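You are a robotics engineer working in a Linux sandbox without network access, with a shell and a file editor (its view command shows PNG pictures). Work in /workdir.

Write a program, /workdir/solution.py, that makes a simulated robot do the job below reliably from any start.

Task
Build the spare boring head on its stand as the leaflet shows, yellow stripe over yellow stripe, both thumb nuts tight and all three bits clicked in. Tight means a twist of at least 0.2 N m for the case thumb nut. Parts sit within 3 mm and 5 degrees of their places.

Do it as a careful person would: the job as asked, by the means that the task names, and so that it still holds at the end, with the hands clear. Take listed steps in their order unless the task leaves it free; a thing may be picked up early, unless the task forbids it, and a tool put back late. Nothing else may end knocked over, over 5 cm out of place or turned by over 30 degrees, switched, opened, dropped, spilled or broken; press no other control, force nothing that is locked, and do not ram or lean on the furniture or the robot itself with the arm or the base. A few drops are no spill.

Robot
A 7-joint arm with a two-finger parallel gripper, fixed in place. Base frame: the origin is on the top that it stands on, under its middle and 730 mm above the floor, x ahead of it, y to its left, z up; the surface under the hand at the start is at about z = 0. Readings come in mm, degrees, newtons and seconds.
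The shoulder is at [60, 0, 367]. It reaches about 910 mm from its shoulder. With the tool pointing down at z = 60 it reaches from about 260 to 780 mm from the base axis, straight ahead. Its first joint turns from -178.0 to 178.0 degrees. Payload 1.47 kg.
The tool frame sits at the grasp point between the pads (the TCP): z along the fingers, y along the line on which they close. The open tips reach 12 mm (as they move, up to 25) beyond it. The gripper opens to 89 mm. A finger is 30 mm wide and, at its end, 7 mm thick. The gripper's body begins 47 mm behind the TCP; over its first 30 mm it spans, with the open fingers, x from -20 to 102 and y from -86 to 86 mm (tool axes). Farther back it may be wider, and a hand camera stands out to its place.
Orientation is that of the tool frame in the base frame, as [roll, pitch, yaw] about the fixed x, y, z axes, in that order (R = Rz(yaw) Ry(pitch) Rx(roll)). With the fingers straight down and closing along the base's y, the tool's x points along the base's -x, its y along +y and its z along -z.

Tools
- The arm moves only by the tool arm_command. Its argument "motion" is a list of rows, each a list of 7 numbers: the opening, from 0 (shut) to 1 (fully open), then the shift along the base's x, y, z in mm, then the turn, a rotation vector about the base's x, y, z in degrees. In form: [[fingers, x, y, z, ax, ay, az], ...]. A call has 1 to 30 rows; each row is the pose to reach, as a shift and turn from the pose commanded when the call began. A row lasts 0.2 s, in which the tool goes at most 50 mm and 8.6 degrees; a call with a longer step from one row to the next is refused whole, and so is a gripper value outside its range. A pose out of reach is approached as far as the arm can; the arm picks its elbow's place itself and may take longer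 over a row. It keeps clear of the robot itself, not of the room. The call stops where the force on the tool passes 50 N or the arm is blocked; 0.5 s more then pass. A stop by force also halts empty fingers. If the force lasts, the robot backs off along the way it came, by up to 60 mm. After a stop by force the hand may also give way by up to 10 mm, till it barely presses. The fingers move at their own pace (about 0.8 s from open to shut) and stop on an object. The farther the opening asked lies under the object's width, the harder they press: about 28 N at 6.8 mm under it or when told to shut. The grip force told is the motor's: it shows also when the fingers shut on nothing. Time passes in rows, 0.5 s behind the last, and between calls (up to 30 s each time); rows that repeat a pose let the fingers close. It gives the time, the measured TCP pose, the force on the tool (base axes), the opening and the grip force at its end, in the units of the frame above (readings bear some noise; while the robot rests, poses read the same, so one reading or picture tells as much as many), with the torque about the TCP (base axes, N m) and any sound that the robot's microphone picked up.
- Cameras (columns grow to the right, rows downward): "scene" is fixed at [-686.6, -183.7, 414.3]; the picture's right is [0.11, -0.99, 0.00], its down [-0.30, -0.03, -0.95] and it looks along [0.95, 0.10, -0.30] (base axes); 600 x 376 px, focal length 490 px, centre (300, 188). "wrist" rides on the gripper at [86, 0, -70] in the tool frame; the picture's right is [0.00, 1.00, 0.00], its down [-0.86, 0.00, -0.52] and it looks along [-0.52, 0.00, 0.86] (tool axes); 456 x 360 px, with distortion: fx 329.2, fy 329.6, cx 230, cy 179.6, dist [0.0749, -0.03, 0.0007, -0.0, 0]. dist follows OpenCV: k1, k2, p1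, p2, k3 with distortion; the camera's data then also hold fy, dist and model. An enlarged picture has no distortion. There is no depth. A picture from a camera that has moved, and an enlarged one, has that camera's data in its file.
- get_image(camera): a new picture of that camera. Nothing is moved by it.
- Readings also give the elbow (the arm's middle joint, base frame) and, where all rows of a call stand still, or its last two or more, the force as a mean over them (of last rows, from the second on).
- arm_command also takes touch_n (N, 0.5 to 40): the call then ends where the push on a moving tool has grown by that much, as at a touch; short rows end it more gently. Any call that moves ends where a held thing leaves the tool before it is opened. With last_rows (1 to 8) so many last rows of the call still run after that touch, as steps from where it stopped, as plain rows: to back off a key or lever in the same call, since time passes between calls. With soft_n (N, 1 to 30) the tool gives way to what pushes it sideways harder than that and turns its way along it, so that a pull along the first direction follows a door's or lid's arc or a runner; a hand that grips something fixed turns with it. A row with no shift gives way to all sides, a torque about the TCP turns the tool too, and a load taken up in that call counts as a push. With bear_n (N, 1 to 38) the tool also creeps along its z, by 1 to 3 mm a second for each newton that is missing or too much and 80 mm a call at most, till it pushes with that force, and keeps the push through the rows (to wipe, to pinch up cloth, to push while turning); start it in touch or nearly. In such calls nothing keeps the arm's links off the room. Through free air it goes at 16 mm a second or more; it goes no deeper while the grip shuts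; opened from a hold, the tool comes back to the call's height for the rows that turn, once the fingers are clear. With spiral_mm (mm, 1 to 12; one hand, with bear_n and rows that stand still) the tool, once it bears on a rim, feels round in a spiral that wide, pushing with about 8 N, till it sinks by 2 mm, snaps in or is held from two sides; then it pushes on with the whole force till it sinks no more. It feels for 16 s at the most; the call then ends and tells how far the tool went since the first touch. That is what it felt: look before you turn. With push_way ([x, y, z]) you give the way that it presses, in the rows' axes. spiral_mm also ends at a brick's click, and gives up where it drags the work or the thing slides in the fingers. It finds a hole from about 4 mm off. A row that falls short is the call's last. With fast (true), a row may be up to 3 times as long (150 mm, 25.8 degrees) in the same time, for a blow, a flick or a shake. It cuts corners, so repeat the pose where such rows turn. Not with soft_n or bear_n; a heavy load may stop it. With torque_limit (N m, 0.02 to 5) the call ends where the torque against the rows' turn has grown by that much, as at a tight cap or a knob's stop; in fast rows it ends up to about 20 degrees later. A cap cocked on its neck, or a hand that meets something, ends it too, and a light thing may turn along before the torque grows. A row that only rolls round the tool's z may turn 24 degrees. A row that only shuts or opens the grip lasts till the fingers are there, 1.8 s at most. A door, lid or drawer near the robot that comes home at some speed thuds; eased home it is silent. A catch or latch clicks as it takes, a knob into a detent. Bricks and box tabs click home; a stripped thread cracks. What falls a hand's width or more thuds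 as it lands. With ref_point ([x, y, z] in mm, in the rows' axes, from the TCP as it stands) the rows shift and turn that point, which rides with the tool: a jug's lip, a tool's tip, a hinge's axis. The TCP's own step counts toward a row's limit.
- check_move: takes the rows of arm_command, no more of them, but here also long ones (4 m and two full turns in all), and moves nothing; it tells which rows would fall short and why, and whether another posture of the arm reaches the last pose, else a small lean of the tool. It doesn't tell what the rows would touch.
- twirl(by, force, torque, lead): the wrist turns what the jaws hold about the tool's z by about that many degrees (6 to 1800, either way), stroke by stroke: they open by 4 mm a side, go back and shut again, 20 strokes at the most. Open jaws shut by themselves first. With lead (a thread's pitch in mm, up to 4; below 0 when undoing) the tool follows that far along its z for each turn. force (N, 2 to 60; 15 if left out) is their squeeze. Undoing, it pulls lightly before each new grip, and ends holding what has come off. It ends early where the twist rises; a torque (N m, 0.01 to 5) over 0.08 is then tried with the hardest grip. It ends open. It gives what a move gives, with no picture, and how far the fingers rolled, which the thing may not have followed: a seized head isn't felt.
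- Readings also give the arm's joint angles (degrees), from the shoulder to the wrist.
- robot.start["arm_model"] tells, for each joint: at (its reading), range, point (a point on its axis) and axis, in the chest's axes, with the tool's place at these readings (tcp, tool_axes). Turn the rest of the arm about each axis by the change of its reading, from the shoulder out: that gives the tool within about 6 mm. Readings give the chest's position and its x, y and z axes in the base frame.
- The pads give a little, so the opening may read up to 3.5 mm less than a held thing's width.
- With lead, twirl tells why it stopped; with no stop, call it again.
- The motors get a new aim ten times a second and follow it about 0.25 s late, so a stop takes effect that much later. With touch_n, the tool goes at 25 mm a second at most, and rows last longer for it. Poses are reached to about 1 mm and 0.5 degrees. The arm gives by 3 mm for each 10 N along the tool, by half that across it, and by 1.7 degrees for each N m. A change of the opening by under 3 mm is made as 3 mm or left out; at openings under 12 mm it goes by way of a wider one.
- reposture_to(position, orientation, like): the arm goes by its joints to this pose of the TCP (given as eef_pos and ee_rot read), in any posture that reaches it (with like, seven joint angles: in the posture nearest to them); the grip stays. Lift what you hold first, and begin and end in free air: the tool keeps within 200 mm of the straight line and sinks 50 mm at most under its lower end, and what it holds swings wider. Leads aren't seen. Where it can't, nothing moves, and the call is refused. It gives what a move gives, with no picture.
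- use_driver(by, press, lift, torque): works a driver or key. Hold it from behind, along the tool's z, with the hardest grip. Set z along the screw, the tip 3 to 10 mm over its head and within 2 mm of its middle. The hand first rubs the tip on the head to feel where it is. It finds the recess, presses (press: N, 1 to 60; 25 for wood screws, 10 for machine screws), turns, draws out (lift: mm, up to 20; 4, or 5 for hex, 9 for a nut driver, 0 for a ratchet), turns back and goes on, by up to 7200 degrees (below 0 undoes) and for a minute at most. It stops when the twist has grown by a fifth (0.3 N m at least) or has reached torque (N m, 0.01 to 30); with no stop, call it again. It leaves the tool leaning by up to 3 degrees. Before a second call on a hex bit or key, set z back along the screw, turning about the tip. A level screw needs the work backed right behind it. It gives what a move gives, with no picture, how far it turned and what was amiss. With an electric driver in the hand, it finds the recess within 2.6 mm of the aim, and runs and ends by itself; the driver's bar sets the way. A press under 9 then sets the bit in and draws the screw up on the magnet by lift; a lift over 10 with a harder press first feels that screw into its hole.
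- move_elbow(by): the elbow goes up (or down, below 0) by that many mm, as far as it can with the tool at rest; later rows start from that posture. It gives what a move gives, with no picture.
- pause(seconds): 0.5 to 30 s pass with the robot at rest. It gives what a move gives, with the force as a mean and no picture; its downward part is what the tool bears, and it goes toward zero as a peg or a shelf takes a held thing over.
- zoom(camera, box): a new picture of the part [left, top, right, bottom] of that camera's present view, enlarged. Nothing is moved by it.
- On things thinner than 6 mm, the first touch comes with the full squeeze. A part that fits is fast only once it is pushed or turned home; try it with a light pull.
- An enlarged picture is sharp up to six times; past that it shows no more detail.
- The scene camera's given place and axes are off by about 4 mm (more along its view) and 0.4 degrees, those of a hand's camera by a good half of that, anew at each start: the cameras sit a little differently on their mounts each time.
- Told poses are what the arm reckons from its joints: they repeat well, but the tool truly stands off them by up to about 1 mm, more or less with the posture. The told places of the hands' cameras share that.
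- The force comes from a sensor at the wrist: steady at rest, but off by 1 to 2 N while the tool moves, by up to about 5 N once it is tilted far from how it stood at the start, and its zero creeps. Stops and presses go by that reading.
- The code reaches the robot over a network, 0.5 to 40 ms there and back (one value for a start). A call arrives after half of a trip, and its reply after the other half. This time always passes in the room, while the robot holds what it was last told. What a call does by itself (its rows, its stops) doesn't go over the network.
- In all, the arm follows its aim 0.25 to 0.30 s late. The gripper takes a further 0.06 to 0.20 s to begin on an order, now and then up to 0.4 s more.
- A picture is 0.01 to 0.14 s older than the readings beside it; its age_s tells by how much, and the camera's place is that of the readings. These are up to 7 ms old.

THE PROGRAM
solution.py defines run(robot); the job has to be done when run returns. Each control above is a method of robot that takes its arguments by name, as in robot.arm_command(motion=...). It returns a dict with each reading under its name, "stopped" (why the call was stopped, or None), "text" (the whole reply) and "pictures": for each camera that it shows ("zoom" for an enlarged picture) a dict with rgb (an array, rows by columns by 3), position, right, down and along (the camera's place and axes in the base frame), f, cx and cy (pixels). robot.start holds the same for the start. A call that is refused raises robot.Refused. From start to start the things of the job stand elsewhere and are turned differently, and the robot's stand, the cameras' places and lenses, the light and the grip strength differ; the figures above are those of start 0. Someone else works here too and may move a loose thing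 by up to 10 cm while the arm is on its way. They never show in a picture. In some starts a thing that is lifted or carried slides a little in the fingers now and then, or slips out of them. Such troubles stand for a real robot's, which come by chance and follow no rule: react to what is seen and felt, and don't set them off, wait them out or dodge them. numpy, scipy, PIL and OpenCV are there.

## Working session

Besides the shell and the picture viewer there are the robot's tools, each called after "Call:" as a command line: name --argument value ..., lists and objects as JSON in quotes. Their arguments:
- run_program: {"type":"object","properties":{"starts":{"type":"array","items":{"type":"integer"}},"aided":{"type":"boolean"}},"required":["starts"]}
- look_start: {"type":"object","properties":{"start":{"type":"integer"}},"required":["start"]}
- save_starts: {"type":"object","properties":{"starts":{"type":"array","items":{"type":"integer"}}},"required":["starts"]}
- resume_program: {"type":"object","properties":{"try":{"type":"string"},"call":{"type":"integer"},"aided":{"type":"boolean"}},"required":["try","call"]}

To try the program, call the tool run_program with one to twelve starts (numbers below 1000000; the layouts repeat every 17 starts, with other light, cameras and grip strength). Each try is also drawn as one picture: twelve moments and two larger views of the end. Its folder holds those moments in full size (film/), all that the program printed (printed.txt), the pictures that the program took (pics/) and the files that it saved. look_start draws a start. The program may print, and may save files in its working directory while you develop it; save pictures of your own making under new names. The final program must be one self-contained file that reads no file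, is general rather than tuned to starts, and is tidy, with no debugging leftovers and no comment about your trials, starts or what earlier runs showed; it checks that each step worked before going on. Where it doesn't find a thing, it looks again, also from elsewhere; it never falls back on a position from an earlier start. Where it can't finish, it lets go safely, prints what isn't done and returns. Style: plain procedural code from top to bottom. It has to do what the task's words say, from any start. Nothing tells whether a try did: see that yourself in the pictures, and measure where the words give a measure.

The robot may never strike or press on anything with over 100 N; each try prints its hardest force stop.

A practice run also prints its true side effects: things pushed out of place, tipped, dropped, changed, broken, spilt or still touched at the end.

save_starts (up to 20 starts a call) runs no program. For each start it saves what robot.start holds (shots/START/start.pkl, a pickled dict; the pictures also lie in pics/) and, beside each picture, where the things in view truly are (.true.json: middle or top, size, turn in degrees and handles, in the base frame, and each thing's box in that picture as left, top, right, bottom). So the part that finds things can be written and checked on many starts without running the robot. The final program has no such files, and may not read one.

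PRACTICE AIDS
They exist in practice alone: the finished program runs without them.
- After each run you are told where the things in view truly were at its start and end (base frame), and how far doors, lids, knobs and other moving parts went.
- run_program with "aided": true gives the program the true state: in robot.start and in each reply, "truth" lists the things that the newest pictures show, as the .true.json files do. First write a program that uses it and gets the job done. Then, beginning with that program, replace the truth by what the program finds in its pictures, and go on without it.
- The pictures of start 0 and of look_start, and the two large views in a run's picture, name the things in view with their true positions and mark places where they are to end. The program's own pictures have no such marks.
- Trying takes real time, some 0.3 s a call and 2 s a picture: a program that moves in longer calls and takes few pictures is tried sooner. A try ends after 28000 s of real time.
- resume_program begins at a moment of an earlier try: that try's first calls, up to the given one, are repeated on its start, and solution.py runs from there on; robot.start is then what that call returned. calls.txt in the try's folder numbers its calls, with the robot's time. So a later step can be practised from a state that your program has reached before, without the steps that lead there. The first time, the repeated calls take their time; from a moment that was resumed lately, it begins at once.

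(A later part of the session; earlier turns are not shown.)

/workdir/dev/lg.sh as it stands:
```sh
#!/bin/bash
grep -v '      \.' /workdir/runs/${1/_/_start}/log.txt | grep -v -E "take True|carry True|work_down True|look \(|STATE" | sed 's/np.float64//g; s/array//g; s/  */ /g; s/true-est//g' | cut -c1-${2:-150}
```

```bash
cd /workdir && cat src/k_run.py src/j_seat.py
```

```text
# ---------------------------------------------------------------- the whole job

def begin(robot):
    W.clear()
    W.update({"robot": robot, "now": robot.start, "heard": "", "free force": np.zeros(3), "shut": False, "held": None,
              "full width": robot.start["grip_width"], "mount error": np.zeros(6), "things": [], "walls": [],
              "balked": [], "tried in vain": []})
    W["aim"] = measured_pose()
    learn_arm(robot.start)


def learn_room():
    """Finds the stand, the leaflet and the walls. Tells whether the hand may now move about."""
    azimuth = np.clip(bearing_of(measured_pose()[0] - COLUMN), -50, 50)
    views = []
    for _ in range(3):
        views += look_round(azimuth)
        W["stand"] = find_stand(views) if views else None
        leaflet = W["stand"] and find_leaflet(views)
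        if leaflet:
            W["things"] = [W["stand"], leaflet]
            find_walls(views)
            find_slabs(views)
            return True
        azimuth -= np.copysign(20, azimuth)
    return False


def find_slabs(views, centre=COLUMN, radius=880.0):
    """Finds the holders and the case. One that is known is looked for anew only if it lies within a radius of the
    views' centre, and is given up only for a find that matches better."""
    for kind in ("spindle holder", "bit holder", "case"):
        known = [item for item in W["things"] if item["kind"] == kind]
        if not any("seat" in item or np.linalg.norm(item["pos"] - centre) > radius for item in known):
            finds = [slab for slab in [settle(item, views) for item in known] + [find_slab(kind, views)] if slab]
            slab = max(finds, key=lambda slab: slab["match"], default=None)
            if slab and slab["match"] > 0.45:
                forget(*known)
                W["things"].append(slab)


def calibrate():
    """Looks at the stand from right above it, at two heights and with the hand turned four ways. That gives the
    camera's place on the hand, and the stand's place as the arm reckons it there."""
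    stand, views = W["stand"], []
    azimuth = bearing_of(stand["pos"] - COLUMN)
    for height, rolls in ((270.0, (-135, -45, 45, 135)), (165.0, (135, 45, -45, -135))):
        views += [wide_view() for roll in rolls 
                  if travel(at(stand, 0, 0, height), pointing_down(azimuth + roll), at(stand, 0, 0, 100))]
    if len(views) > 2:
        stand.update(settle(stand, views, True))
    return len(views) > 2 and stand["match"] > 0.5


def learn_bench():
    cells = bench_cells()
    views = survey(cells)
    W["things"][1] = find_leaflet(views) or W["things"][1]
    find_walls(views)
    find_slabs(views)
    take_stock(views, bench_cells(), 4)


def plan_clearing(item, seat, least):
    """A move that takes a neighbour out of a part's way, if it is the neighbours that hinder; else None."""
    known, spot = W["things"], middle(item)
    near = [other for other in loose_parts() if other is not item and np.linalg.norm(middle(other) - spot) < 90]
    forget(*near)
    helps = near and (plan_next_move(item, seat, least) or plan_shove(item, seat, least))
    W["things"] = known
    for other in sorted(near, key=lambda other: np.linalg.norm(middle(other) - spot)) if helps else []:
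        standing = other["rot"][2, 2] > 0.99 and other["kind"] != "drill"
        plan = plan_move(other, bench_goals(other, 0.0 if standing else SHAPES[other["kind"]]["lies"]), LEANS, least)
        if plan:
            return plan
    return None


def next_plan(seat):
    """The best next move of a loose part of the seat's kind. Failing that, a part that is in the way is moved off,
    or the fingers go closer to things, or the part is shoved into the open."""
    parts = sorted(loose(seat["kind"]), key=lambda item: (item.get("troubles", 0), -round(item["rot"][2, 2], 1)))
    ways = [(plan_next_move, 1.2), (plan_clearing, 1.2), (plan_next_move, 0.0), (plan_clearing, 0.0), (plan_shove, 1.2),
            (plan_next_move, -1.5), (plan_clearing, -1.5), (plan_shove, 0.0)]
    for (planner, least), item in itertools.product(ways, parts):
        plan = planner(item, seat, least)
        if plan:
            return plan
    return None


def put_in(seat, goal):
    """Brings the part that the hand holds over its seat as far home as the grip can, and lets go. A part that doesn't
    get past the rim stays in the hand."""
    if seat["kind"] == "nut":
        seat["tight"] = screw_down(seat)
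    elif work_down(goal):
        if seat["kind"] in BITS:
            push(24.0, tool_height() - height_above(seat) - 3.0)
        relax()
        let_go(W["held width"] + 5.5)


def make_sure(seat):
    """Looks at what stands in a seat and presses it home. Tells whether the seat is done. A part that can't be got
    home counts as loose again, except for a nut that has taken the thread."""
    kind = seat["kind"]
    W["things"].append(seat)
    height = height_in_seat(seat) if kind == "nut" else click_in(seat) if kind in BITS else drive_home(seat)
    if kind == "nut" and height is not None and height < 8.0:
        seat["stuck"] = not seat.get("tight") or height > 3.0
        return not seat["stuck"]
    if height is not None and height < (1.0 if kind in BITS else 2.4):
        return True
    forget(seat)
    part = thing(kind, along(seat, height), seat["rot"]) if height is not None else kind in SHAPES and missing(kind) and askew_in(seat)
    if part:
        W["things"].append(dict(part, sure=True, sunk=True, troubles=-9))
    else:
        look_for(kind, along(seat, seat["travel"]))
    return False


def fill(seat):
    """Fetches a part for a seat and fits it. Tells whether that worked."""
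    kind, W["balked"] = seat["kind"], []
    if kind == "nut":
        allow_for_turning(seat)
    for _ in range(20):
        if seat.get("stuck") or not (loose(kind) or look_for(kind)):
            break
        plan = next_plan(seat)
        if not plan:
            if not (W["balked"] or look_for(kind)):
                break
            W["balked"] = []
        elif "way" in plan:
            shove(plan)
        elif take(plan):
            W["heard"] = ""
            if carry(plan):
                put_in(seat, plan["goal"]) if "seat" in plan["goal"] else set_down(plan)
            at_seat = "seat" in plan["goal"] and np.linalg.norm((measured_pose()[0] - seat["pos"])[:2]) < 60
            if W["held"] and (holding() or not at_seat):
                look_for(plan["item"]["kind"], put_aside(plan))
            elif W["held"]:
                let_go(W["held width"] + 5.5)
            if at_seat and make_sure(seat):
                return True
    return False


# The leaflet's steps: the part, its places on the stand, the height of its lower end when it is home and when it
# first meets its seat, and how far above that end the fingertips have to stay.
STEPS = [("pin", DOWELS, 44.0, BLOCK_TOP, 13.0), ("bush", BORES, 47.0, BLOCK_TOP, 10.0),
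         ("drive spindle", BORES[:1], 42.0, 65.0, 0.0), ("side spindle", BORES[1:], 51.0, 65.0, 0.0),
         ("bearing", BORES, 76.0, 110.0, 0.0), ("case", [(0.0, 0.0)], BLOCK_TOP, STUD_TOP, 0.0),
         ("nut", STUDS, CASE_TOP, STUD_TOP, 0.0), ("drill", BORES[1:], 91.0, 110.0, 21.0),
         ("cup bit", BORES[:1], 91.0, 110.0, 21.0)]


def all_seats():
    return [dict(thing(kind, at(W["stand"], x, y, z), W["stand"]["rot"]), seat=True, travel=mouth - z, drop=0.0, tips=tips)
            for kind, places, z, mouth, tips in STEPS for x, y in places]


def withdraw():
    p, rot = measured_pose()
    if p[2] < 260.0:
        travel(np.r_[p[:2], 280.0], pointing_down(bearing_of(rot[:, 0]))) or back_off(60.0)


def run(robot):
    begin(robot)
    if not (learn_room() and calibrate()):
        print("Not done: the stand and its leaflet were not found, so nothing was built.")
        return
    learn_bench()
    seats = all_seats()
    while seats and fill(seats[0]):
        seats.pop(0)
    withdraw()
    print("Not done: " + ", ".join(seat["kind"] for seat in seats) if seats else "The boring head is built.")


# ---------------------------------------------------------------- getting a part home in its seat

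def sideways():
    return felt() * [1.0, 1.0, 0.0]


def snapped():
    return "snap" in W["heard"]


def tool_height():
    return W["now"]["eef_pos"][2]


def push(force, floor):
    """Pushes straight down with a growing force, at most till the TCP is down at floor or a bit snaps in. It gives way
    to side loads, and makes up for the arm's creeping outward under load."""
    allowed = felt()[2]
    for _ in range(36):
        if snapped() or felt()[2] > force - 1.5 or tool_height() < floor:
            break
        wanted = min(force, max(felt()[2], 0.0) + 7.0)
        if not shift(0.33 * (felt()[2] - wanted) * UP + 0.16 * (allowed - wanted) * outward() + 0.16 * sideways(), rest=2):
            break
        allowed = wanted


def wobble(force, lean, pivot):
    """Bears down while the tool's axis goes round a point on a narrow cone."""
    phase, on = np.arange(1, 31) * np.pi / 3, np.r_[np.ones(28), 0.0, 0.0]
    rows = np.zeros((30, 7))
    rows[:, 0], rows[:, 1:4] = opening_of(None), 0.16 * ((felt()[2] - force) * outward() + sideways())
    rows[:, 4], rows[:, 5] = lean * on * np.cos(phase), lean * on * np.sin(phase)
    command(rows, bear_n=force, push_way=[0.0, 0.0, -1.0], ref_point=(pivot - measured_pose()[0]).tolist())
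    W["aim"] = measured_pose()


def feel_for_hole():
    rows = [[opening_of(None), 0.0, 0.0, 0.0, 0.0, 0.0, 0.0]] * 3
    command(rows, bear_n=15.0, spiral_mm=4.0, push_way=[0.0, 0.0, -1.0])
    W["aim"] = measured_pose()


def dab(spot):
    """Sets the held part down lightly below a place of the TCP. Gives the tool's height then."""
    move(np.r_[W["aim"][0][:2], spot[2]], rest=0)
    move(spot)
    shift(-9.0 * UP, pace=1.0, touch_n=3.0, rest=2)
    push(6.0, tool_height() - 3.0)
    return tool_height()


def dab_for_hole(goal, rim):
    """Sets the held part down at points all round until it sinks; sliding would tip it in a slanting grip. A tight
    part only sinks by its chamfer, so it is then pushed where it went deepest."""
    start = measured_pose()[0] + 4.0 * UP
    spots, heights = [start], [tool_height()]
    for radius, apart in ((2.0, 60), (3.8, 30)):
        for angle in range(0, 360, apart):
            heights.append(dab(start + radius * heading(angle)))
            spots.append(np.r_[measured_pose()[0][:2], start[2]])
            if height_above(goal) < rim or not holding():
                return
        if min(heights) < max(heights) - 0.8:
            break
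    dab(spots[np.argmin(heights)])
    if min(heights) < max(heights) - 0.8:
        push(16.0, tool_height() - 4.0)


def work_down(goal):
    """Lowers the held part into or onto its seat as far as the grip can push it. Tells whether it got past the rim."""
    slanting = angle_between(W["aim"][1][:, 2], -UP) > 8.0 and goal["kind"] != "case"
    kind, rim, idle = goal["kind"], goal["travel"] - (3.3 if slanting else 2.0), 0
    while idle < 3 and holding() and height_above(goal) > 0.8 and not snapped():
        start = height_above(goal)
        shift(-min(start + 1.5, 56.0) * UP, pace=2.0, touch_n=4.0, rest=2)
        caught = height_above(goal)
        if caught < 0.8 or not holding():
            break
        push(16.0 if caught < rim else 7.0 if slanting else 11.0, tool_height() - min(caught, 3.0))
        if height_above(goal) > rim and slanting:
            dab_for_hole(goal, rim)
            idle += 1
        elif height_above(goal) > rim:
            feel_for_hole()
        elif caught < rim and kind in PUSH_FITS:
            idle += 3 * (caught - height_above(goal) < 2.0)
        elif height_above(goal) > max(0.8, caught - 2.5) and not snapped() and kind not in PUSH_FITS:
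            wobble(14.0, 0.4 if kind == "case" else 1.5, middle(in_hand()))
            idle += 3 if kind == "bearing" else 1
        relax()
        idle += start - height_above(goal) < 1.0
    return holding() and height_above(goal) < rim


def poses_in(seat, tilts):
    """The ways in which a part could stand in a seat: at each height, upright or tilted about the mouth."""
    mouth, behind = along(seat, seat["travel"]), solids_near(seat) if seat["kind"] in SHAPES else []
    tips = [np.eye(3)] + [turn(tilt * heading(yaw)) for tilt in tilts for yaw in range(0, 360, 45)]
    return [dict(thing(seat["kind"], mouth + (height - seat["travel"]) * tip[:, 2], tip @ seat["rot"]), behind=behind)
            for height in np.arange(-1.0, seat["travel"] + 3.0, 1.0 if tilts else 0.7) for tip in tips]


def height_in_seat(seat):
    """How far above its place a part stands in its seat; None if it isn't there. Where a look from the hand's present
    place leaves a doubt, it looks from two more, which also show a tilt."""
    kind, rise = seat["kind"], seat["travel"] / 3 + 1.0
    spot, radius = middle(seat) + rise * UP, (SHAPES[kind]["length"] if kind in SHAPES else 170.0) / 2 + rise + 12.0
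    for look, tilts, slack, enough in (
            (lambda: [close_view(spot, radius)], [], (0.02, 0.02, 2.0, 0, 0, 0), 0.55),
            (lambda: close_looks(spot, radius), [2.0, 5.0] * (kind in SHAPES), (0.3, 0.3, 2.0, 1, 1, 0), 0.46)):
        views = look()
        guesses = sorted(poses_in(seat, tilts), key=lambda guess: -match(guess, views))
        seen = max((fit(guess, views, slack, 1.0) for guess in guesses[:8 if tilts else 3]), key=lambda guess: guess["match"])
        colour = colour_match(seen, views) if kind in ("bush", "bearing", "nut", "drill") else 1.0
        if seen["match"] * colour > enough * (0.8 if kind in ("case", "cup bit") else 1.0):
            return seen["pos"][2] - seat["pos"][2]
    return None


def askew_in(seat):
    """The part that stands askew in the mouth of a seat, or None."""
    kind, mouth = seat["kind"], along(seat, seat["travel"] - 3.0)
    views = close_looks(mouth + SHAPES[kind]["length"] / 2 * UP, SHAPES[kind]["length"] / 2 + 22.0)
    guesses = [dict(thing(kind, mouth, about_z(yaw) @ turn([0.0, tilt, 0.0])), behind=solids_near(seat))
               for tilt in (6, 12, 18, 25, 32) for yaw in range(0, 360, 15)]
    guesses.sort(key=lambda guess: -match(guess, views))
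    fits = [fit(guess, views, (2, 2, 2, 4, 4, 0), 2.0) for guess in guesses[:6]]
    scores = [guess["match"] * likeness(guess, views) for guess in fits]
    return fits[np.argmax(scores)] if max(scores) > 0.5 else None


def press(seat, height, force):
    """Presses on a part's top with the fingertips: shut, or astride what stands out of it. Gives the height above its
    place at which they felt it in the end."""
    kind = seat["kind"]
    width = {"bearing": 15.6, "cup bit": 12.0, "case": 26.0}.get(kind, 0.0)
    top = along(seat, {"case": 40.0, "cup bit": 54.0}.get(kind) or SHAPES[kind]["length"])
    home = top + fingertip(width) * UP
    others = obstacles(*[item for item in W["things"][1:] if np.linalg.norm((item["pos"] - seat["pos"])[:2]) < 4])
    yaws = bearing_of(seat["rot"][:, 0]) + (np.array([0.0, 180.0]) if kind == "case" else SPINS)
    rot = np.array([pointing_down(yaw) for yaw in yaws])
    costs = rate_poses(np.tile(home + 0.5 * UP, (len(rot), 1)), rot, [width], others, [(height + 45.0) * UP], 0.3)
    rot = rot[np.argmin(costs + np.abs(wrap(yaws - bearing_of(measured_pose()[1][:, 0]))) / 90)]
    set_fingers(width)
    if np.isinf(costs.min()) or not travel(home + (max(height, 22.0 * (kind == "bearing")) + 30.0) * UP, rot, home + 0.5 * UP):
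        return -np.inf
    tare()
    if move(home + (height + 4.0) * UP, rot, pace=3.0, touch_n=4.0):
        shift(-(height + 6.0) * UP, pace=1.5, touch_n=3.0, rest=2)
    push(force, home[2] - 4.0)
    for _ in range(3):
        if tool_height() - home[2] < (2.0 if width else 1.0) or kind in BITS:
            break
        pivot = measured_pose()[0] - (fingertip(width) + (20.0 if kind == "pin" else 6.0)) * UP
        wobble(24.0, {"bearing": 3.5, "case": 1.0}.get(kind, 1.5), pivot)
        push(force, home[2] - 4.0)
    felt_at = tool_height() - home[2]
    relax()
    shift((home[2] + 50.0 - tool_height()) * UP, pace=18.0)
    return felt_at


def drive_home(seat):
    """Checks how deep a part sits and presses it on until it is home; a push fit is pressed in any case. Gives its last
    height, None if it is gone."""
    height = height_in_seat(seat)
    for force, enough in ((34.0, -np.inf if seat["kind"] in PUSH_FITS else 1.0), (45.0, 1.0), (45.0, 1.5)):
        if height is not None and height > enough:
            felt_at = press(seat, height, force)
            seen_at = felt_at if -2.8 < felt_at < 1.0 else height_in_seat(seat)
            height = None if seen_at is None else max(seen_at, felt_at)
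    return height


def click_in(seat):
    """Presses on a bit's top until it snaps in. Gives its last height, None if it is gone."""
    height = 0.0 if snapped() else height_in_seat(seat)
    for _ in range(2):
        if height is not None and not snapped():
            press(seat, height, 47.0)
            height = 0.0 if snapped() else height_in_seat(seat)
    return height


# ---------------------------------------------------------------- the thumb nuts

PITCH = 1.25


def allow_for_turning(seat):
    """Notes in a nut's seat the spin from which the hand can turn farthest clockwise, and how far that is."""
    rolls = np.arange(-156.0, 157.0, 12.0)
    spins = bearing_of(seat["pos"] - COLUMN) - rolls - bearing_of(seat["rot"][:, 0])
    p, rot = tool_poses(seat, grips_for("nut", 0)[0][0], spins)
    free = np.isfinite(rate_poses(p, rot, [26.0, 35.0], obstacles(seat), [50 * UP], 1.2))
    runs = [(count, -abs(rolls[k] + 6 * count), k) for k in range(len(rolls)) for count in range(1, 15)
            if k + count < len(rolls) and free[k:k + count + 1].all()]
    count, _, first = max(runs, default=(2, 0, len(rolls) // 2))
    seat.update(spins=[spins[first]], span=12.0 * count)


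def stroke(angle, pace=24.0, **options):
    """Turns the held nut clockwise and follows it down its thread. Tells whether the twist ended that."""
    count = int(np.ceil(abs(angle) / pace))
    shares = np.minimum(np.arange(1, count + 2) / count, 1.0)
    rows = np.zeros((len(shares), 7))
    rows[:, 3], rows[:, 6] = -shares * angle * PITCH / 360.0, -shares * angle
    reply = command(rows, **options)
    W["aim"] = measured_pose()
    return "torque grew" in reply["text"]


def fresh_hold(p, rot):
    """Opens the fingers round a nut, rolls the hand back to a pose and shuts them again."""
    set_fingers(34.0)
    start, start_rot = W["aim"]
    angle = (bearing_of(rot[:, 0]) - bearing_of(start_rot[:, 0]) + 90.0) % 360.0 - 90.0
    shares = np.linspace(0, 1, int(abs(angle) / 23.0) + 2)[1:]
    command([[opening_of(None), 0.0, 0.0, 0.0, 0.0, 0.0, share * angle] for share in shares])
    W["aim"] = measured_pose()
    move(p, rot, rest=0)
    tare()
    set_fingers(0.0)


def screw_down(seat):
    """Runs the held nut down its stud and tightens it. Tells whether it bore 0.32 N m twice over. A nut that doesn't
    take the thread is lifted off again."""
    p, rot = (part[0] for part in tool_poses(seat, grips_for("nut", 0)[0][0], seat["spins"]))
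    shift(-(height_above(seat) - 3.0) * UP, pace=1.0, touch_n=2.5, rest=2)
    stroke(seat["span"], 12.0, bear_n=4.0)
    relax()
    stops = 0
    for _ in range(int(4600 / seat["span"]) if height_above(seat) > 4.5 else 0):
        fresh_hold(p, rot)
        if not holding():
            break
        p = p + 0.12 * sideways()
        ended = stroke(min(seat["span"], 48.0), 4.0, torque_limit=0.32) if stops else stroke(seat["span"], torque_limit=0.15)
        stops = stops + 1 if ended else 0
        if stops == 3:
            break
    if stops == 3 or not shift(35.0 * UP, pace=3.0, touch_n=10.0):
        let_go(34.0)
    return stops == 3
```

Call:
run_program --starts '[205,207,216,219]' --aided true

```text
start 205: the program ran to its end; ended at 2428 s after 1628 calls; force stops 0; side effects: head bearing2 on the floor; picture: runs/051_start205/film.png
truly, at the start (base frame, mm): bronze bush middle [788.0, -87.0, 9.0], turned -139.0 degrees; side spindle middle [721.0, -144.0, 30.0], turned -113.0 degrees; needle bearing middle [483.0, -184.0, 6.0], turned 66.0 degrees; bronze bush middle [639.0, -105.0, 9.0], turned 41.0 degrees; drive spindle middle [662.0, -207.0, 34.0], turned -164.0 degrees; needle bearing middle [381.0, -177.0, 6.0], turned -33.0 degrees; bronze bush middle [614.0, -204.0, 9.0], turned 52.0 degrees; side spindle middle [833.0, 55.0, 30.0], turned 172.0 degrees; needle bearing middle [55.0, -201.0, 6.0], turned 127.0 degrees; gear case middle [194.0, 121.0, 20.0], turned 178.0 degrees; case thumb nut middle [432.0, -171.0, 9.0], turned -135.0 degrees; case thumb nut middle [545.0, -213.0, 9.0], turned -27.0 degrees; dowel drill middle [286.0, -197.0, 34.0], turned 73.0 degrees; hinge cup bit middle [207.0, 11.0, 12.0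], turned 89.0 degrees; dowel drill middle [234.0, -182.0, 34.0], turned 73.0 degrees; leaflet middle [435.0, -353.0, 133.0], turned 178.0 degrees
truly, at the end (base frame, mm): side spindle middle [424.0, -55.0, 80.0], turned -84.0 degrees; needle bearing middle [424.0, -55.0, 81.0], turned 102.0 degrees; drive spindle middle [400.0, -61.0, 75.0], turned -150.0 degrees; needle bearing middle [400.0, -61.0, 81.0], turned -5.0 degrees; bronze bush middle [376.0, -55.0, 56.0], turned -88.0 degrees; side spindle middle [376.0, -55.0, 80.0], turned 6.0 degrees; dowel pin middle [350.0, -46.0, 58.0], turned -14.0 degrees; gear case middle [194.0, 121.0, 20.0], turned 178.0 degrees; case thumb nut middle [432.0, -171.0, 9.0], turned -135.0 degrees; case thumb nut middle [545.0, -213.0, 9.0], turned -27.0 degrees; dowel drill middle [286.0, -197.0, 34.0], turned 73.0 degrees; hinge cup bit middle [207.0, 11.0, 12.0], turned 89.0 degrees; dowel drill middle [234.0, -182.0, 34.0], turned 73.0 degrees
Not done: bearing, case, nut, nut, drill, drill, cup bit

start 207: the program ran to its end; ended at 1670 s after 1193 calls; force stops 0; side effects: none; picture: runs/051_start207/film.png
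truly, at the start (base frame, mm): bronze bush middle [251.0, -463.0, 9.0], turned -126.0 degrees; side spindle middle [259.0, -535.0, 30.0], turned 162.0 degrees; needle bearing middle [137.0, -383.0, 6.0], turned -148.0 degrees; bronze bush middle [370.0, -376.0, 9.0], turned 157.0 degrees; drive spindle middle [412.0, -663.0, 34.0], turned -149.0 degrees; needle bearing middle [12.0, -305.0, 6.0], turned -161.0 degrees; bronze bush middle [336.0, -528.0, 9.0], turned 70.0 degrees; side spindle middle [587.0, -588.0, 30.0], turned -65.0 degrees; needle bearing middle [-40.0, -231.0, 6.0], turned -89.0 degrees; dowel pin middle [297.0, -429.0, 14.0], turned -134.0 degrees; dowel pin middle [113.0, -328.0, 14.0], turned -61.0 degrees; gear case middle [207.0, -51.0, 20.0], turned 145.0 degrees; case thumb nut middle [261.0, -651.0, 9.0], turned 2.0 degrees; case thumb nut middle [531.0, -636.0, 9.0], turned 95.0 degrees; dowel drill middle [85.0, -237.0, 34.0], turned 46.0 degrees; hinge cup bit middle [204.0, -164.0, 12.0], turned 132.0 degrees
truly, at the end (base frame, mm): side spindle middle [227.0, -305.0, 80.0], turned 170.0 degrees; drive spindle middle [240.0, -326.0, 75.0], turned -57.0 degrees; side spindle middle [261.0, -339.0, 80.0], turned 94.0 degrees; gear case middle [242.0, -325.0, 76.0], turned 135.0 degrees; case thumb nut middle [290.0, -372.0, 105.0], turned 91.0 degrees; case thumb nut middle [194.0, -276.0, 105.0], turned -58.0 degrees; dowel drill middle [261.0, -339.0, 120.0], turned 38.0 degrees; hinge cup bit middle [240.0, -326.0, 120.0], turned -38.0 degrees; dowel drill middle [227.0, -305.0, 120.0], turned 83.0 degrees; spindle holder middle [454.0, -472.0, 14.0], turned 135.0 degrees; leaflet middle [-46.0, -455.0, 133.0], turned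 138.0 degrees; bit holder middle [47.0, -199.0, 11.0], turned 136.0 degrees
The boring head is built.

start 216: the program ran to its end; ended at 2083 s after 1378 calls; force stops 0; side effects: none; picture: runs/051_start216/film.png
truly, at the start (base frame, mm): bronze bush middle [285.0, 733.0, 9.0], turned -112.0 degrees; side spindle middle [377.0, 487.0, 30.0], turned -59.0 degrees; needle bearing middle [172.0, 199.0, 6.0], turned -24.0 degrees; drive spindle middle [373.0, 695.0, 34.0], turned 84.0 degrees; needle bearing middle [193.0, 140.0, 6.0], turned 67.0 degrees; bronze bush middle [163.0, 722.0, 9.0], turned 175.0 degrees; side spindle middle [105.0, 710.0, 30.0], turned 87.0 degrees; needle bearing middle [373.0, 229.0, 6.0], turned 131.0 degrees; gear case middle [60.0, 265.0, 20.0], turned -93.0 degrees; case thumb nut middle [409.0, 434.0, 9.0], turned -148.0 degrees; case thumb nut middle [210.0, 540.0, 9.0], turned -172.0 degrees; dowel drill middle [292.0, 241.0, 34.0], turned 176.0 degrees; hinge cup bit middle [402.0, 285.0, 12.0], turned -78.0 degrees; dowel drill middle [288.0, 187.0, 34.0], turned 176.0 degrees; leaflet middle [565.0, 338.0, 133.0], turned -85.0 degrees; bit holder middle [288.0, 187.0, 11.0], turned -94.0 degrees
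truly, at the end (base frame, mm): side spindle middle [255.0, 376.0, 80.0], turned -43.0 degrees; drive spindle middle [261.0, 400.0, 75.0], turned 76.0 degrees; side spindle middle [255.0, 424.0, 80.0], turned 100.0 degrees; gear case middle [258.0, 400.0, 76.0], turned -90.0 degrees; case thumb nut middle [258.0, 468.0, 105.0], turned -79.0 degrees; case thumb nut middle [258.0, 332.0, 105.0], turned -123.0 degrees; dowel drill middle [255.0, 376.0, 120.0], turned -173.0 degrees; hinge cup bit middle [261.0, 400.0, 120.0], turned 89.0 degrees; dowel drill middle [255.0, 424.0, 120.0], turned -153.0 degrees; spindle holder middle [108.0, 555.0, 14.0], turned -96.0 degrees; bit holder middle [288.0, 187.0, 11.0], turned -94.0 degrees; leaflet middle [565.0, 338.0, 133.0], turned -85.0 degrees
The boring head is built.

start 219: the program ran to its end; ended at 1516 s after 1097 calls; force stops 4, the hardest at 55 N; side effects: none; picture: runs/051_start219/film.png
truly, at the start (base frame, mm): bronze bush middle [349.0, 135.0, 9.0], turned 103.0 degrees; side spindle middle [291.0, -115.0, 30.0], turned -108.0 degrees; bronze bush middle [367.0, -59.0, 9.0], turned -142.0 degrees; drive spindle middle [491.0, -82.0, 34.0], turned -52.0 degrees; needle bearing middle [65.0, -356.0, 6.0], turned 27.0 degrees; side spindle middle [359.0, 18.0, 43.0], turned -151.0 degrees; needle bearing middle [63.0, -537.0, 6.0], turned -107.0 degrees; dowel pin middle [458.0, -26.0, 14.0], turned 124.0 degrees; dowel pin middle [301.0, -274.0, 14.0], turned 50.0 degrees; gear case middle [-53.0, -285.0, 20.0], turned -127.0 degrees; case thumb nut middle [378.0, -136.0, 9.0], turned 37.0 degrees; dowel drill middle [24.0, -403.0, 34.0], turned 120.0 degrees; hinge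 cup bit middle [121.0, -387.0, 12.0], turned 166.0 degrees; dowel drill middle [-22.0, -430.0, 34.0], turned 120.0 degrees; leaflet middle [413.0, -361.0, 133.0], turned -135.0 degrees; bit holder middle [-22.0, -430.0, 11.0], turned -150.0 degrees
truly, at the end (base frame, mm): side spindle middle [162.0, -198.0, 80.0], turned -79.0 degrees; drive spindle middle [149.0, -220.0, 75.0], turned -111.0 degrees; side spindle middle [128.0, -232.0, 80.0], turned -2.0 degrees; gear case middle [147.0, -218.0, 76.0], turned -135.0 degrees; case thumb nut middle [99.0, -266.0, 105.0], turned -27.0 degrees; case thumb nut middle [195.0, -170.0, 105.0], turned -107.0 degrees; dowel drill middle [128.0, -232.0, 120.0], turned 127.0 degrees; hinge cup bit middle [149.0, -220.0, 120.0], turned -137.0 degrees; dowel drill middle [162.0, -198.0, 120.0], turned -158.0 degrees; bit holder middle [-22.0, -430.0, 11.0], turned -150.0 degrees; leaflet middle [413.0, -361.0, 133.0], turned -135.0 degrees; spindle holder middle [296.0, -6.0, 14.0], turned -135.0 degrees
The boring head is built.
```

```bash
cd /workdir && dev/lg.sh 051_205 170
```

```text
[85 50s] calibrate True
[99 60s] REFUSED reposture_to it found no way there; nothing moved
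[101 62s] REFUSED reposture_to it found no way there; nothing moved
[103 63s] REFUSED reposture_to it found no way there; nothing moved
[103 63s] travel FAILED [ 60. -340. 325.]
[173 148s] inspect True
[173 148s] BENCH [-1. -1. 2.5 0. 0.2 0. ] stand [400.2 -58.1 0. ] -0.02 0.81 None 16 []
[173 148s] plan ('pin', ([796.4, 47.7, 14. ]), 0, ([15., 14., 1., -4.]), True, (11.3))
[186 192s] hold True 0.71 1 fit-nom [-0. -0. 0.4] 0.1 NOM  [-0.4 -0.2 -0. ] tilt 1 vs 0.3 NOW  [-0.4 -0.2 -0. ] tilt 1 vs 0.3
[246 257s] height 13.3 0.62 SEAT  [-1.2 0.1 6. ] tilt 6 vs 0.0
[267 285s] press -0.3586398650021181
[267 285s] FILLED pin
[267 285s] plan ('pin', ([577.4, 64.8, 14. ]), 0, ([ 0., 23., -4., 6.]), True, (5.5))
[280 305s] hold True 0.82 1 fit-nom [0.1 0.1 0.2] 0.3 NOM  [-0.4 -0.5 0.3] tilt 1 vs 0.2 NOW  [-0.4 -0.5 0.3] tilt 1 vs 0.2
[302 346s] height 9.1 0.77 SEAT  [-1.2 -0.9 5. ] tilt 7 vs 0.0
[319 368s] press -0.3586398650021181
[319 368s] FILLED pin
[319 368s] plan ('bush', ([ 614.3, -204.4, 9. ]), 0, ([ 0. , 15.5, 0. , 4.5]), True, (4.4))
[334 388s] inspect True
[360 416s] inspect True
[360 416s] look_for True
[360 416s] take False
[360 416s] plan ('bush', ([ 639.3, -105.3, 8.9]), 0, ([ 0. , 15.5, 0. , 4.5]), True, (4.4))
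[369 430s] travel FAILED [400.1 -61.1 121.3]
[369 430s] travel FAILED [400.1 -61.1 121.3]
[369 430s] travel FAILED [400.1 -61.1 121.3]
[369 430s] carry False
[374 444s] put_aside [459.9 185. 12. ]
[379 448s] inspect True
[379 448s] look_for True
[379 448s] plan ('bush', ([788.2, -87.3, 9. ]), 0, ([10. , 13.3, 0. , 7.2]), False, (8.2))
[393 477s] hold True 0.77 1 fit-nom [-0. 0.1 -0.2] 0.1 NOM  [ 0.3 0.2 -0.1] tilt 1 vs 0.0 NOW  [ 0.3 0.2 -0.1] tilt 1 vs 0.0
[399 485s] plan ('bush', ([459.8, 184.8, 8.9]), 0, ([ 0. , 15.5, 0. , 4.5]), True, (4.4))
[413 506s] hold True 0.79 1 fit-nom [-0.1 -0.1 0.6] 0.0 NOM  [-0.3 -0.4 1. ] tilt 0 vs 0.0 NOW  [-0.3 -0.4 1. ] tilt 0 vs 0.0
[419 513s] height -0.9 0.75 SEAT  [-0.2 0.1 -0. ] tilt 0 vs 0.0
[435 534s] press 0.3413601349978421
[435 534s] FILLED bush
[435 534s] plan ('bush', ([ -4.2, -364.4, 9. ]), 0, ([ 0. , 15.5, -4. , 4.5]), True, (5.7))
[450 557s] hold True 0.73 1 fit-nom [-0. -0. 0.2] 0.5 NOM  [-0.3 -0.6 0.6] tilt 0 vs 0.4 NOW  [-0.3 -0.6 0.6] tilt 0 vs 0.4
[474 584s] height -0.4 0.94 SEAT  [-0.2 0.1 -0. ] tilt 0 vs 0.0
[489 604s] press 0.1413601349978535
[489 604s] FILLED bush
[489 604s] plan ('bush', ([ 645.2, -243.7, 9.3]), 180, ([180. , 13.3, -6. , 3.5]), False, (22.3))
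[502 634s] hold True 0.77 1 fit-nom [-0.2 -0.1 0.2] 0.9 NOM  [-0.5 -0.5 0.2] tilt 180 vs 179.7 NOW  [-0.5 -0.5 0.2] tilt 180 vs 179.7
[508 642s] plan ('bush', ([458.8, 186. , 9. ]), 180, ([-115. , 13.3, -12. , 2.8]), False, (21.3))
[520 667s] REFUSED reposture_to it found no way there; nothing moved
[523 672s] hold True 0.91 1 fit-nom [-0. -0.1 1.1] 0.2 NOM  [ 0.3 -0.2 1.6] tilt 90 vs 89.8 NOW  [ 0.3 -0.2 1.6] tilt 90 vs 89.8
[525 674s] carry False
[525 674s] put_aside [459.4 186. 12. ]
[530 679s] inspect True
[530 679s] look_for True
[530 679s] plan ('bush', ([467.6, 186.3, 8. ]), 72, ([-10. , 13.3, -11. , 7.2]), False, (10.9))
[541 698s] REFUSED reposture_to it found no way there; nothing moved
[544 703s] hold True 0.78 1 fit-nom [ 0.1 -0. 0.6] 0.9 NOM  [0.5 0.3 1.2] tilt 1 vs 0.2 NOW  [0.5 0.3 1.2] tilt 1 vs 0.2
[550 711s] plan ('bush', ([458.8, 186. , 9. ]), 0, ([ 0. , 15.5, 0. , 4.5]), True, (5.5))
[562 728s] hold True 0.77 1 fit-nom [-0.1 -0.1 -0.7] 0.0 NOM  [ 0.2 -0.7 0.5] tilt 0 vs 0.3 NOW  [ 0.2 -0.7 0.5] tilt 0 vs 0.3
[581 749s] height 3.9 0.92 SEAT  [-0.2 0.1 4. ] tilt 0 vs 0.0
[597 771s] press 0.1413601349978535
[597 771s] FILLED bush
[597 771s] plan ('drive spindle', ([ 661.8, -207.7, 34. ]), 0, ([ 0., 57., 0., 10.]), True, (3.0))
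[610 790s] hold True 0.65 1 fit-nom [ 0.1 -0.1 -0.7] 0.1 NOM  [-0. -0. 0.1] tilt 0 vs 0.2 NOW  [-0. -0. 0.1] tilt 0 vs 0.2
[616 799s] height -1.3 0.85 SEAT  [-0.2 0.1 -1. ] tilt 0 vs 0.0
[616 799s] FILLED drive spindle
[616 799s] plan ('side spindle', ([ 721.1, -144.4, 29.4]), 0, ([ 0., 48., 0., 10.]), True, (3.9))
[628 817s] hold True 0.67 1 fit-nom [0.3 0. 0.3] 0.7 NOM  [-1.2 0.1 0.4] tilt 0 vs 0.2 NOW  [-1.2 0.1 0.4] tilt 0 vs 0.2
[634 825s] height -1.5 0.59 SEAT  [-0.2 0.1 -0.5] tilt 0 vs 0.0
[634 825s] FILLED side spindle
[634 825s] plan ('side spindle', ([833.1, 54.8, 29.5]), 0, ([-20. , 41.5, 9. , 11.8]), True, (9.4))
[646 866s] hold True 0.63 1 fit-nom [-0.2 0. 0.7] 0.3 NOM  [-1.3 -0.1 0.8] tilt 0 vs 0.1 NOW  [-1.3 -0.1 0.8] tilt 0 vs 0.1
[653 876s] height -0.4 0.76 SEAT  [-0.2 0.1 -0.5] tilt 0 vs 0.0
[653 876s] FILLED side spindle
[653 876s] plan ('bearing', ([ 55.8, -202.1, 6. ]), 0, ([0. , 8. , 0. , 4.5]), True, (6.8))
[656 880s] REFUSED reposture_to it found no way there; nothing moved
[657 880s] REFUSED reposture_to it found no way there; nothing moved
[659 881s] REFUSED reposture_to it found no way there; nothing moved
[659 881s] travel FAILED [ 55.8 -202.1 98.5]
[659 881s] take False
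[659 881s] plan ('bearing', ([ 381.5, -177.2, 6.1]), 0, ([0. , 8. , 0. , 4.5]), True, (5.4))
[671 899s] hold True 0.92 1 fit-nom [ 0.1 -0.1 0.4] 0.5 NOM  [-0.2 -0.3 0.2] tilt 0 vs 0.1 NOW  [-0.2 -0.3 0.2] tilt 0 vs 0.1
[679 914s] wobbled to 99.3
[684 919s] height 25.8 0.91 SEAT  [-0.2 0.1 26. ] tilt 1 vs 0.0
[714 955s] press -1.1869075326117695
[714 955s] FILLED bearing
[714 955s] plan ('bearing', ([ 483.5, -184.6, 6.1]), 0, ([0. , 8. , 0. , 4.5]), True, (5.0))
[727 974s] hold True 0.91 1 fit-nom [ 0.2 -0. -0.2] 0.3 NOM  [-0.1 0.5 0.3] tilt 0 vs 0.0 NOW  [-0.1 0.5 0.3] tilt 0 vs 0.0
[742 998s] wobbled to 98.2
[748 1005s] height 24.4 0.81 SEAT  [-24.2 -5.9 -1. ] tilt 0 vs 0.0
[776 1038s] press -1.086907532611761
[776 1038s] FILLED bearing
[776 1038s] plan ('bearing', ([ 55.8, -202.1, 6. ]), 0, ([0. , 8. , 0. , 4.5]), True, (6.2))
[778 1041s] REFUSED reposture_to it found no way there; nothing moved
[780 1043s] REFUSED reposture_to it found no way there; nothing moved
[781 1043s] REFUSED reposture_to it found no way there; nothing moved
[781 1043s] travel FAILED [ 55.8 -202.1 98.5]
[781 1043s] take False
[781 1043s] plan ('bearing', ([ 55.8, -202.1, 6. ]), 0, ([0. , 8. , 0. , 4.5]), True, (6.3))
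[783 1045s] REFUSED reposture_to it found no way there; nothing moved
[784 1045s] REFUSED reposture_to it found no way there; nothing moved
[786 1046s] REFUSED reposture_to it found no way there; nothing moved
[786 1046s] travel FAILED [ 55.8 -202.1 98.5]
[786 1046s] take False
[786 1046s] plan ('bearing', ([ 55.8, -202.1, 6. ]), 0, ([0. , 8. , 0. , 4.5]), True, (6.3))
[788 1048s] REFUSED reposture_to it found no way there; nothing moved
[789 1048s] REFUSED reposture_to it found no way there; nothing moved
[790 1048s] REFUSED reposture_to it found no way there; nothing moved
[790 1048s] travel FAILED [ 55.8 -202.1 98.5]
[790 1048s] take False
[790 1048s] plan ('bearing', ([ 55.8, -202.1, 6. ]), 0, ([0. , 8. , 0. , 4.5]), True, (6.3))
[792 1050s] REFUSED reposture_to it found no way there; nothing moved
[793 1050s] REFUSED reposture_to it found no way there; nothing moved
[794 1050s] REFUSED reposture_to it found no way there; nothing moved
[794 1050s] travel FAILED [ 55.8 -202.1 98.5]
[794 1050s] take False
[794 1050s] plan ('bearing', ([ 55.8, -202.1, 6. ]), 0, ([0. , 8. , 0. , 4.5]), True, (6.4))
[796 1052s] REFUSED reposture_to it found no way there; nothing moved
[797 1052s] REFUSED reposture_to it found no way there; nothing moved
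[798 1052s] REFUSED reposture_to it found no way there; nothing moved
[798 1052s] travel FAILED [ 55.8 -202.1 98.5]
[798 1052s] take False
[798 1052s] plan ('bearing', ([ 55.8, -202.1, 6. ]), 0, ([0. , 8. , 0. , 4.5]), True, (6.4))
[800 1054s] REFUSED reposture_to it found no way there; nothing moved
[801 1054s] REFUSED reposture_to it found no way there; nothing moved
[802 1054s] REFUSED reposture_to it found no way there; nothing moved
[802 1054s] travel FAILED [ 55.8 -202.1 98.5]
[802 1054s] take False
[802 1054s] plan ('bearing', ([ 55.8, -202.1, 6. ]), 0, ([0. , 8. , 0. , 4.5]), True, (6.6))
[804 1056s] REFUSED reposture_to it found no way there; nothing moved
[805 1056s] REFUSED reposture_to it found no way there; nothing moved
[806 1056s] REFUSED reposture_to it found no way there; nothing moved
[806 1056s] travel FAILED [ 55.8 -202.1 98.5]
[806 1056s] take False
[806 1056s] plan ('bearing', ([ 55.8, -202.1, 6. ]), 0, ([ 0. , 8. , -11. , 4.5]), True, (9.2))
[807 1058s] travel FAILED [ 63.5 -209.9 98.5]
[807 1058s] take False
[807 1058s] plan ('bearing', ([ 55.8, -202.1, 6. ]), 0, ([ 0. , 8. , -11. , 4.5]), True, (9.2))
[808 1060s] travel FAILED [ 61.3 -211.7 98.5]
[808 1060s] take False
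[808 1060s] plan ('bearing', ([ 55.8, -202.1, 6. ]), 0, ([ 0. , 8. , -11. , 4.5]), True, (10.0))
[810 1062s] REFUSED reposture_to it found no way there; nothing moved
[811 1062s] REFUSED reposture_to it found no way there; nothing moved
[813 1063s] REFUSED reposture_to it found no way there; nothing moved
[813 1063s] travel FAILED [ 46.2 -207.6 98.5]
[813 1063s] take False
[813 1063s] plan ('bearing', ([ 55.8, -202.1, 6. ]), 0, ([ 0. , 8. , -11. , 4.5]), True, (10.3))
[815 1065s] REFUSED reposture_to it found no way there; nothing moved
[816 1065s] REFUSED reposture_to it found no way there; nothing moved
[817 1065s] REFUSED reposture_to it found no way there; nothing moved
[817 1065s] travel FAILED [ 65.3 -207.6 98.5]
[817 1065s] take False
[817 1065s] plan ('bearing', ([ 55.8, -202.1, 6. ]), 0, ([ 0. , 8. , 11. , 4.5]), True, (24.3))
[819 1067s] REFUSED reposture_to it found no way there; nothing moved
[820 1067s] REFUSED reposture_to it found no way there; nothing moved
[821 1067s] REFUSED reposture_to it found no way there; nothing moved
[821 1067s] travel FAILED [ 66.4 -205. 98.5]
[821 1067s] take False
[821 1067s] plan ('bearing', ([ 55.8, -202.1, 6. ]), 0, ([ 0. , 8. , -11. , 4.5]), True, (25.1))
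[823 1069s] REFUSED reposture_to it found no way there; nothing moved
[824 1069s] REFUSED reposture_to it found no way there; nothing moved
[825 1069s] REFUSED reposture_to it found no way there; nothing moved
[825 1069s] travel FAILED [ 45.1 -205. 98.5]
[825 1069s] take False
[825 1069s] plan ('bearing', ([ 55.8, -202.1, 6. ]), 0, ([ 0. , 8. , -11. , 4.5]), True, (25.7))
[827 1072s] REFUSED reposture_to it found no way there; nothing moved
[828 1072s] REFUSED reposture_to it found no way there; nothing moved
[829 1072s] REFUSED reposture_to it found no way there; nothing moved
[829 1072s] travel FAILED [ 66.4 -205. 98.5]
[829 1072s] take False
[829 1072s] plan ('bearing', ([ 55.8, -202.1, 6. ]), 0, ([ 0. , 8. , 11. , 4.5]), True, (25.8))
[831 1074s] REFUSED reposture_to it found no way there; nothing moved
[832 1074s] REFUSED reposture_to it found no way there; nothing moved
[833 1074s] REFUSED reposture_to it found no way there; nothing moved
[833 1074s] travel FAILED [ 45.1 -205. 98.5]
[833 1074s] take False
[833 1074s] plan ('bearing', ([ 55.8, -202.1, 6. ]), 0, ([-10. , 6. , 1. , 2.8]), False, (8.6))
[845 1095s] travel FAILED [461.6 187.3 57.7]
[845 1095s] carry False
[845 1095s] put_aside [436.2 160.5 12. ]
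[850 1100s] inspect True
[933 1167s] REFUSED reposture_to it found no way there; nothing moved
[935 1169s] REFUSED reposture_to it found no way there; nothing moved
[936 1169s] REFUSED reposture_to it found no way there; nothing moved
[936 1169s] travel FAILED [ 60. -340. 325.]
[937 1169s] REFUSED reposture_to it found no way there; nothing moved
[938 1169s] REFUSED reposture_to it found no way there; nothing moved
[939 1169s] REFUSED reposture_to it found no way there; nothing moved
[956 1216s] inspect True
[961 1232s] inspect True
[966 1246s] inspect True
[971 1262s] inspect True
[977 1273s] inspect True
[984 1292s] inspect True
[997 1305s] travel FAILED [ 60. -340. 325.]
[998 1305s] REFUSED reposture_to it found no way there; nothing moved
[1000 1308s] REFUSED reposture_to it found no way there; nothing moved
[1002 1309s] REFUSED reposture_to it found no way there; nothing moved
[1076 1408s] inspect True
[1085 1424s] inspect True
[1096 1443s] inspect True
[1101 1456s] inspect True
[1106 1475s] inspect True
[1112 1497s] inspect True
[1112 1497s] look_for True
[1112 1497s] plan ('bearing', ([ 153.2, -152.3, 11.4]), 90, ([-65., 6., -15., 8.]), False, (31.4))
[1115 1521s] look None
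[1127 1547s] inspect True
[1127 1547s] inspect True
[1159 1588s] inspect True
[1165 1601s] travel FAILED [ 60. -340. 325.]
[1241 1701s] inspect True
[1246 1736s] inspect True
[1251 1749s] inspect True
[1256 1761s] inspect True
[1261 1773s] inspect True
[1268 1789s] inspect True
[1274 1799s] inspect True
[1340 1859s] travel FAILED [ 60. -340. 325.]
[1356 1903s] inspect True
[1362 1939s] inspect True
[1367 1956s] inspect True
[1372 1965s] inspect True
[1378 1982s] inspect True
[1385 2004s] inspect True
[1391 2012s] inspect True
[1391 2012s] look_for False
[1391 2012s] take False
[1457 2065s] travel FAILED [ 60. -340. 325.]
[1475 2112s] inspect True
[1484 2128s] inspect True
[1490 2134s] inspect True
[1495 2154s] inspect True
[1500 2174s] inspect True
[1505 2191s] inspect True
[1512 2212s] travel FAILED [ 60. -340. 325.]
[1588 2312s] inspect True
[1593 2346s] inspect True
[1603 2371s] inspect True
[1603 2371s] inspect True
[1608 2382s] inspect True
[1614 2396s] inspect True
[1621 2413s] inspect True
[1627 2421s] inspect True
[1627 2421s] look_for False
[1627 2421s] FAILED bearing
[1628 2428s] END
```

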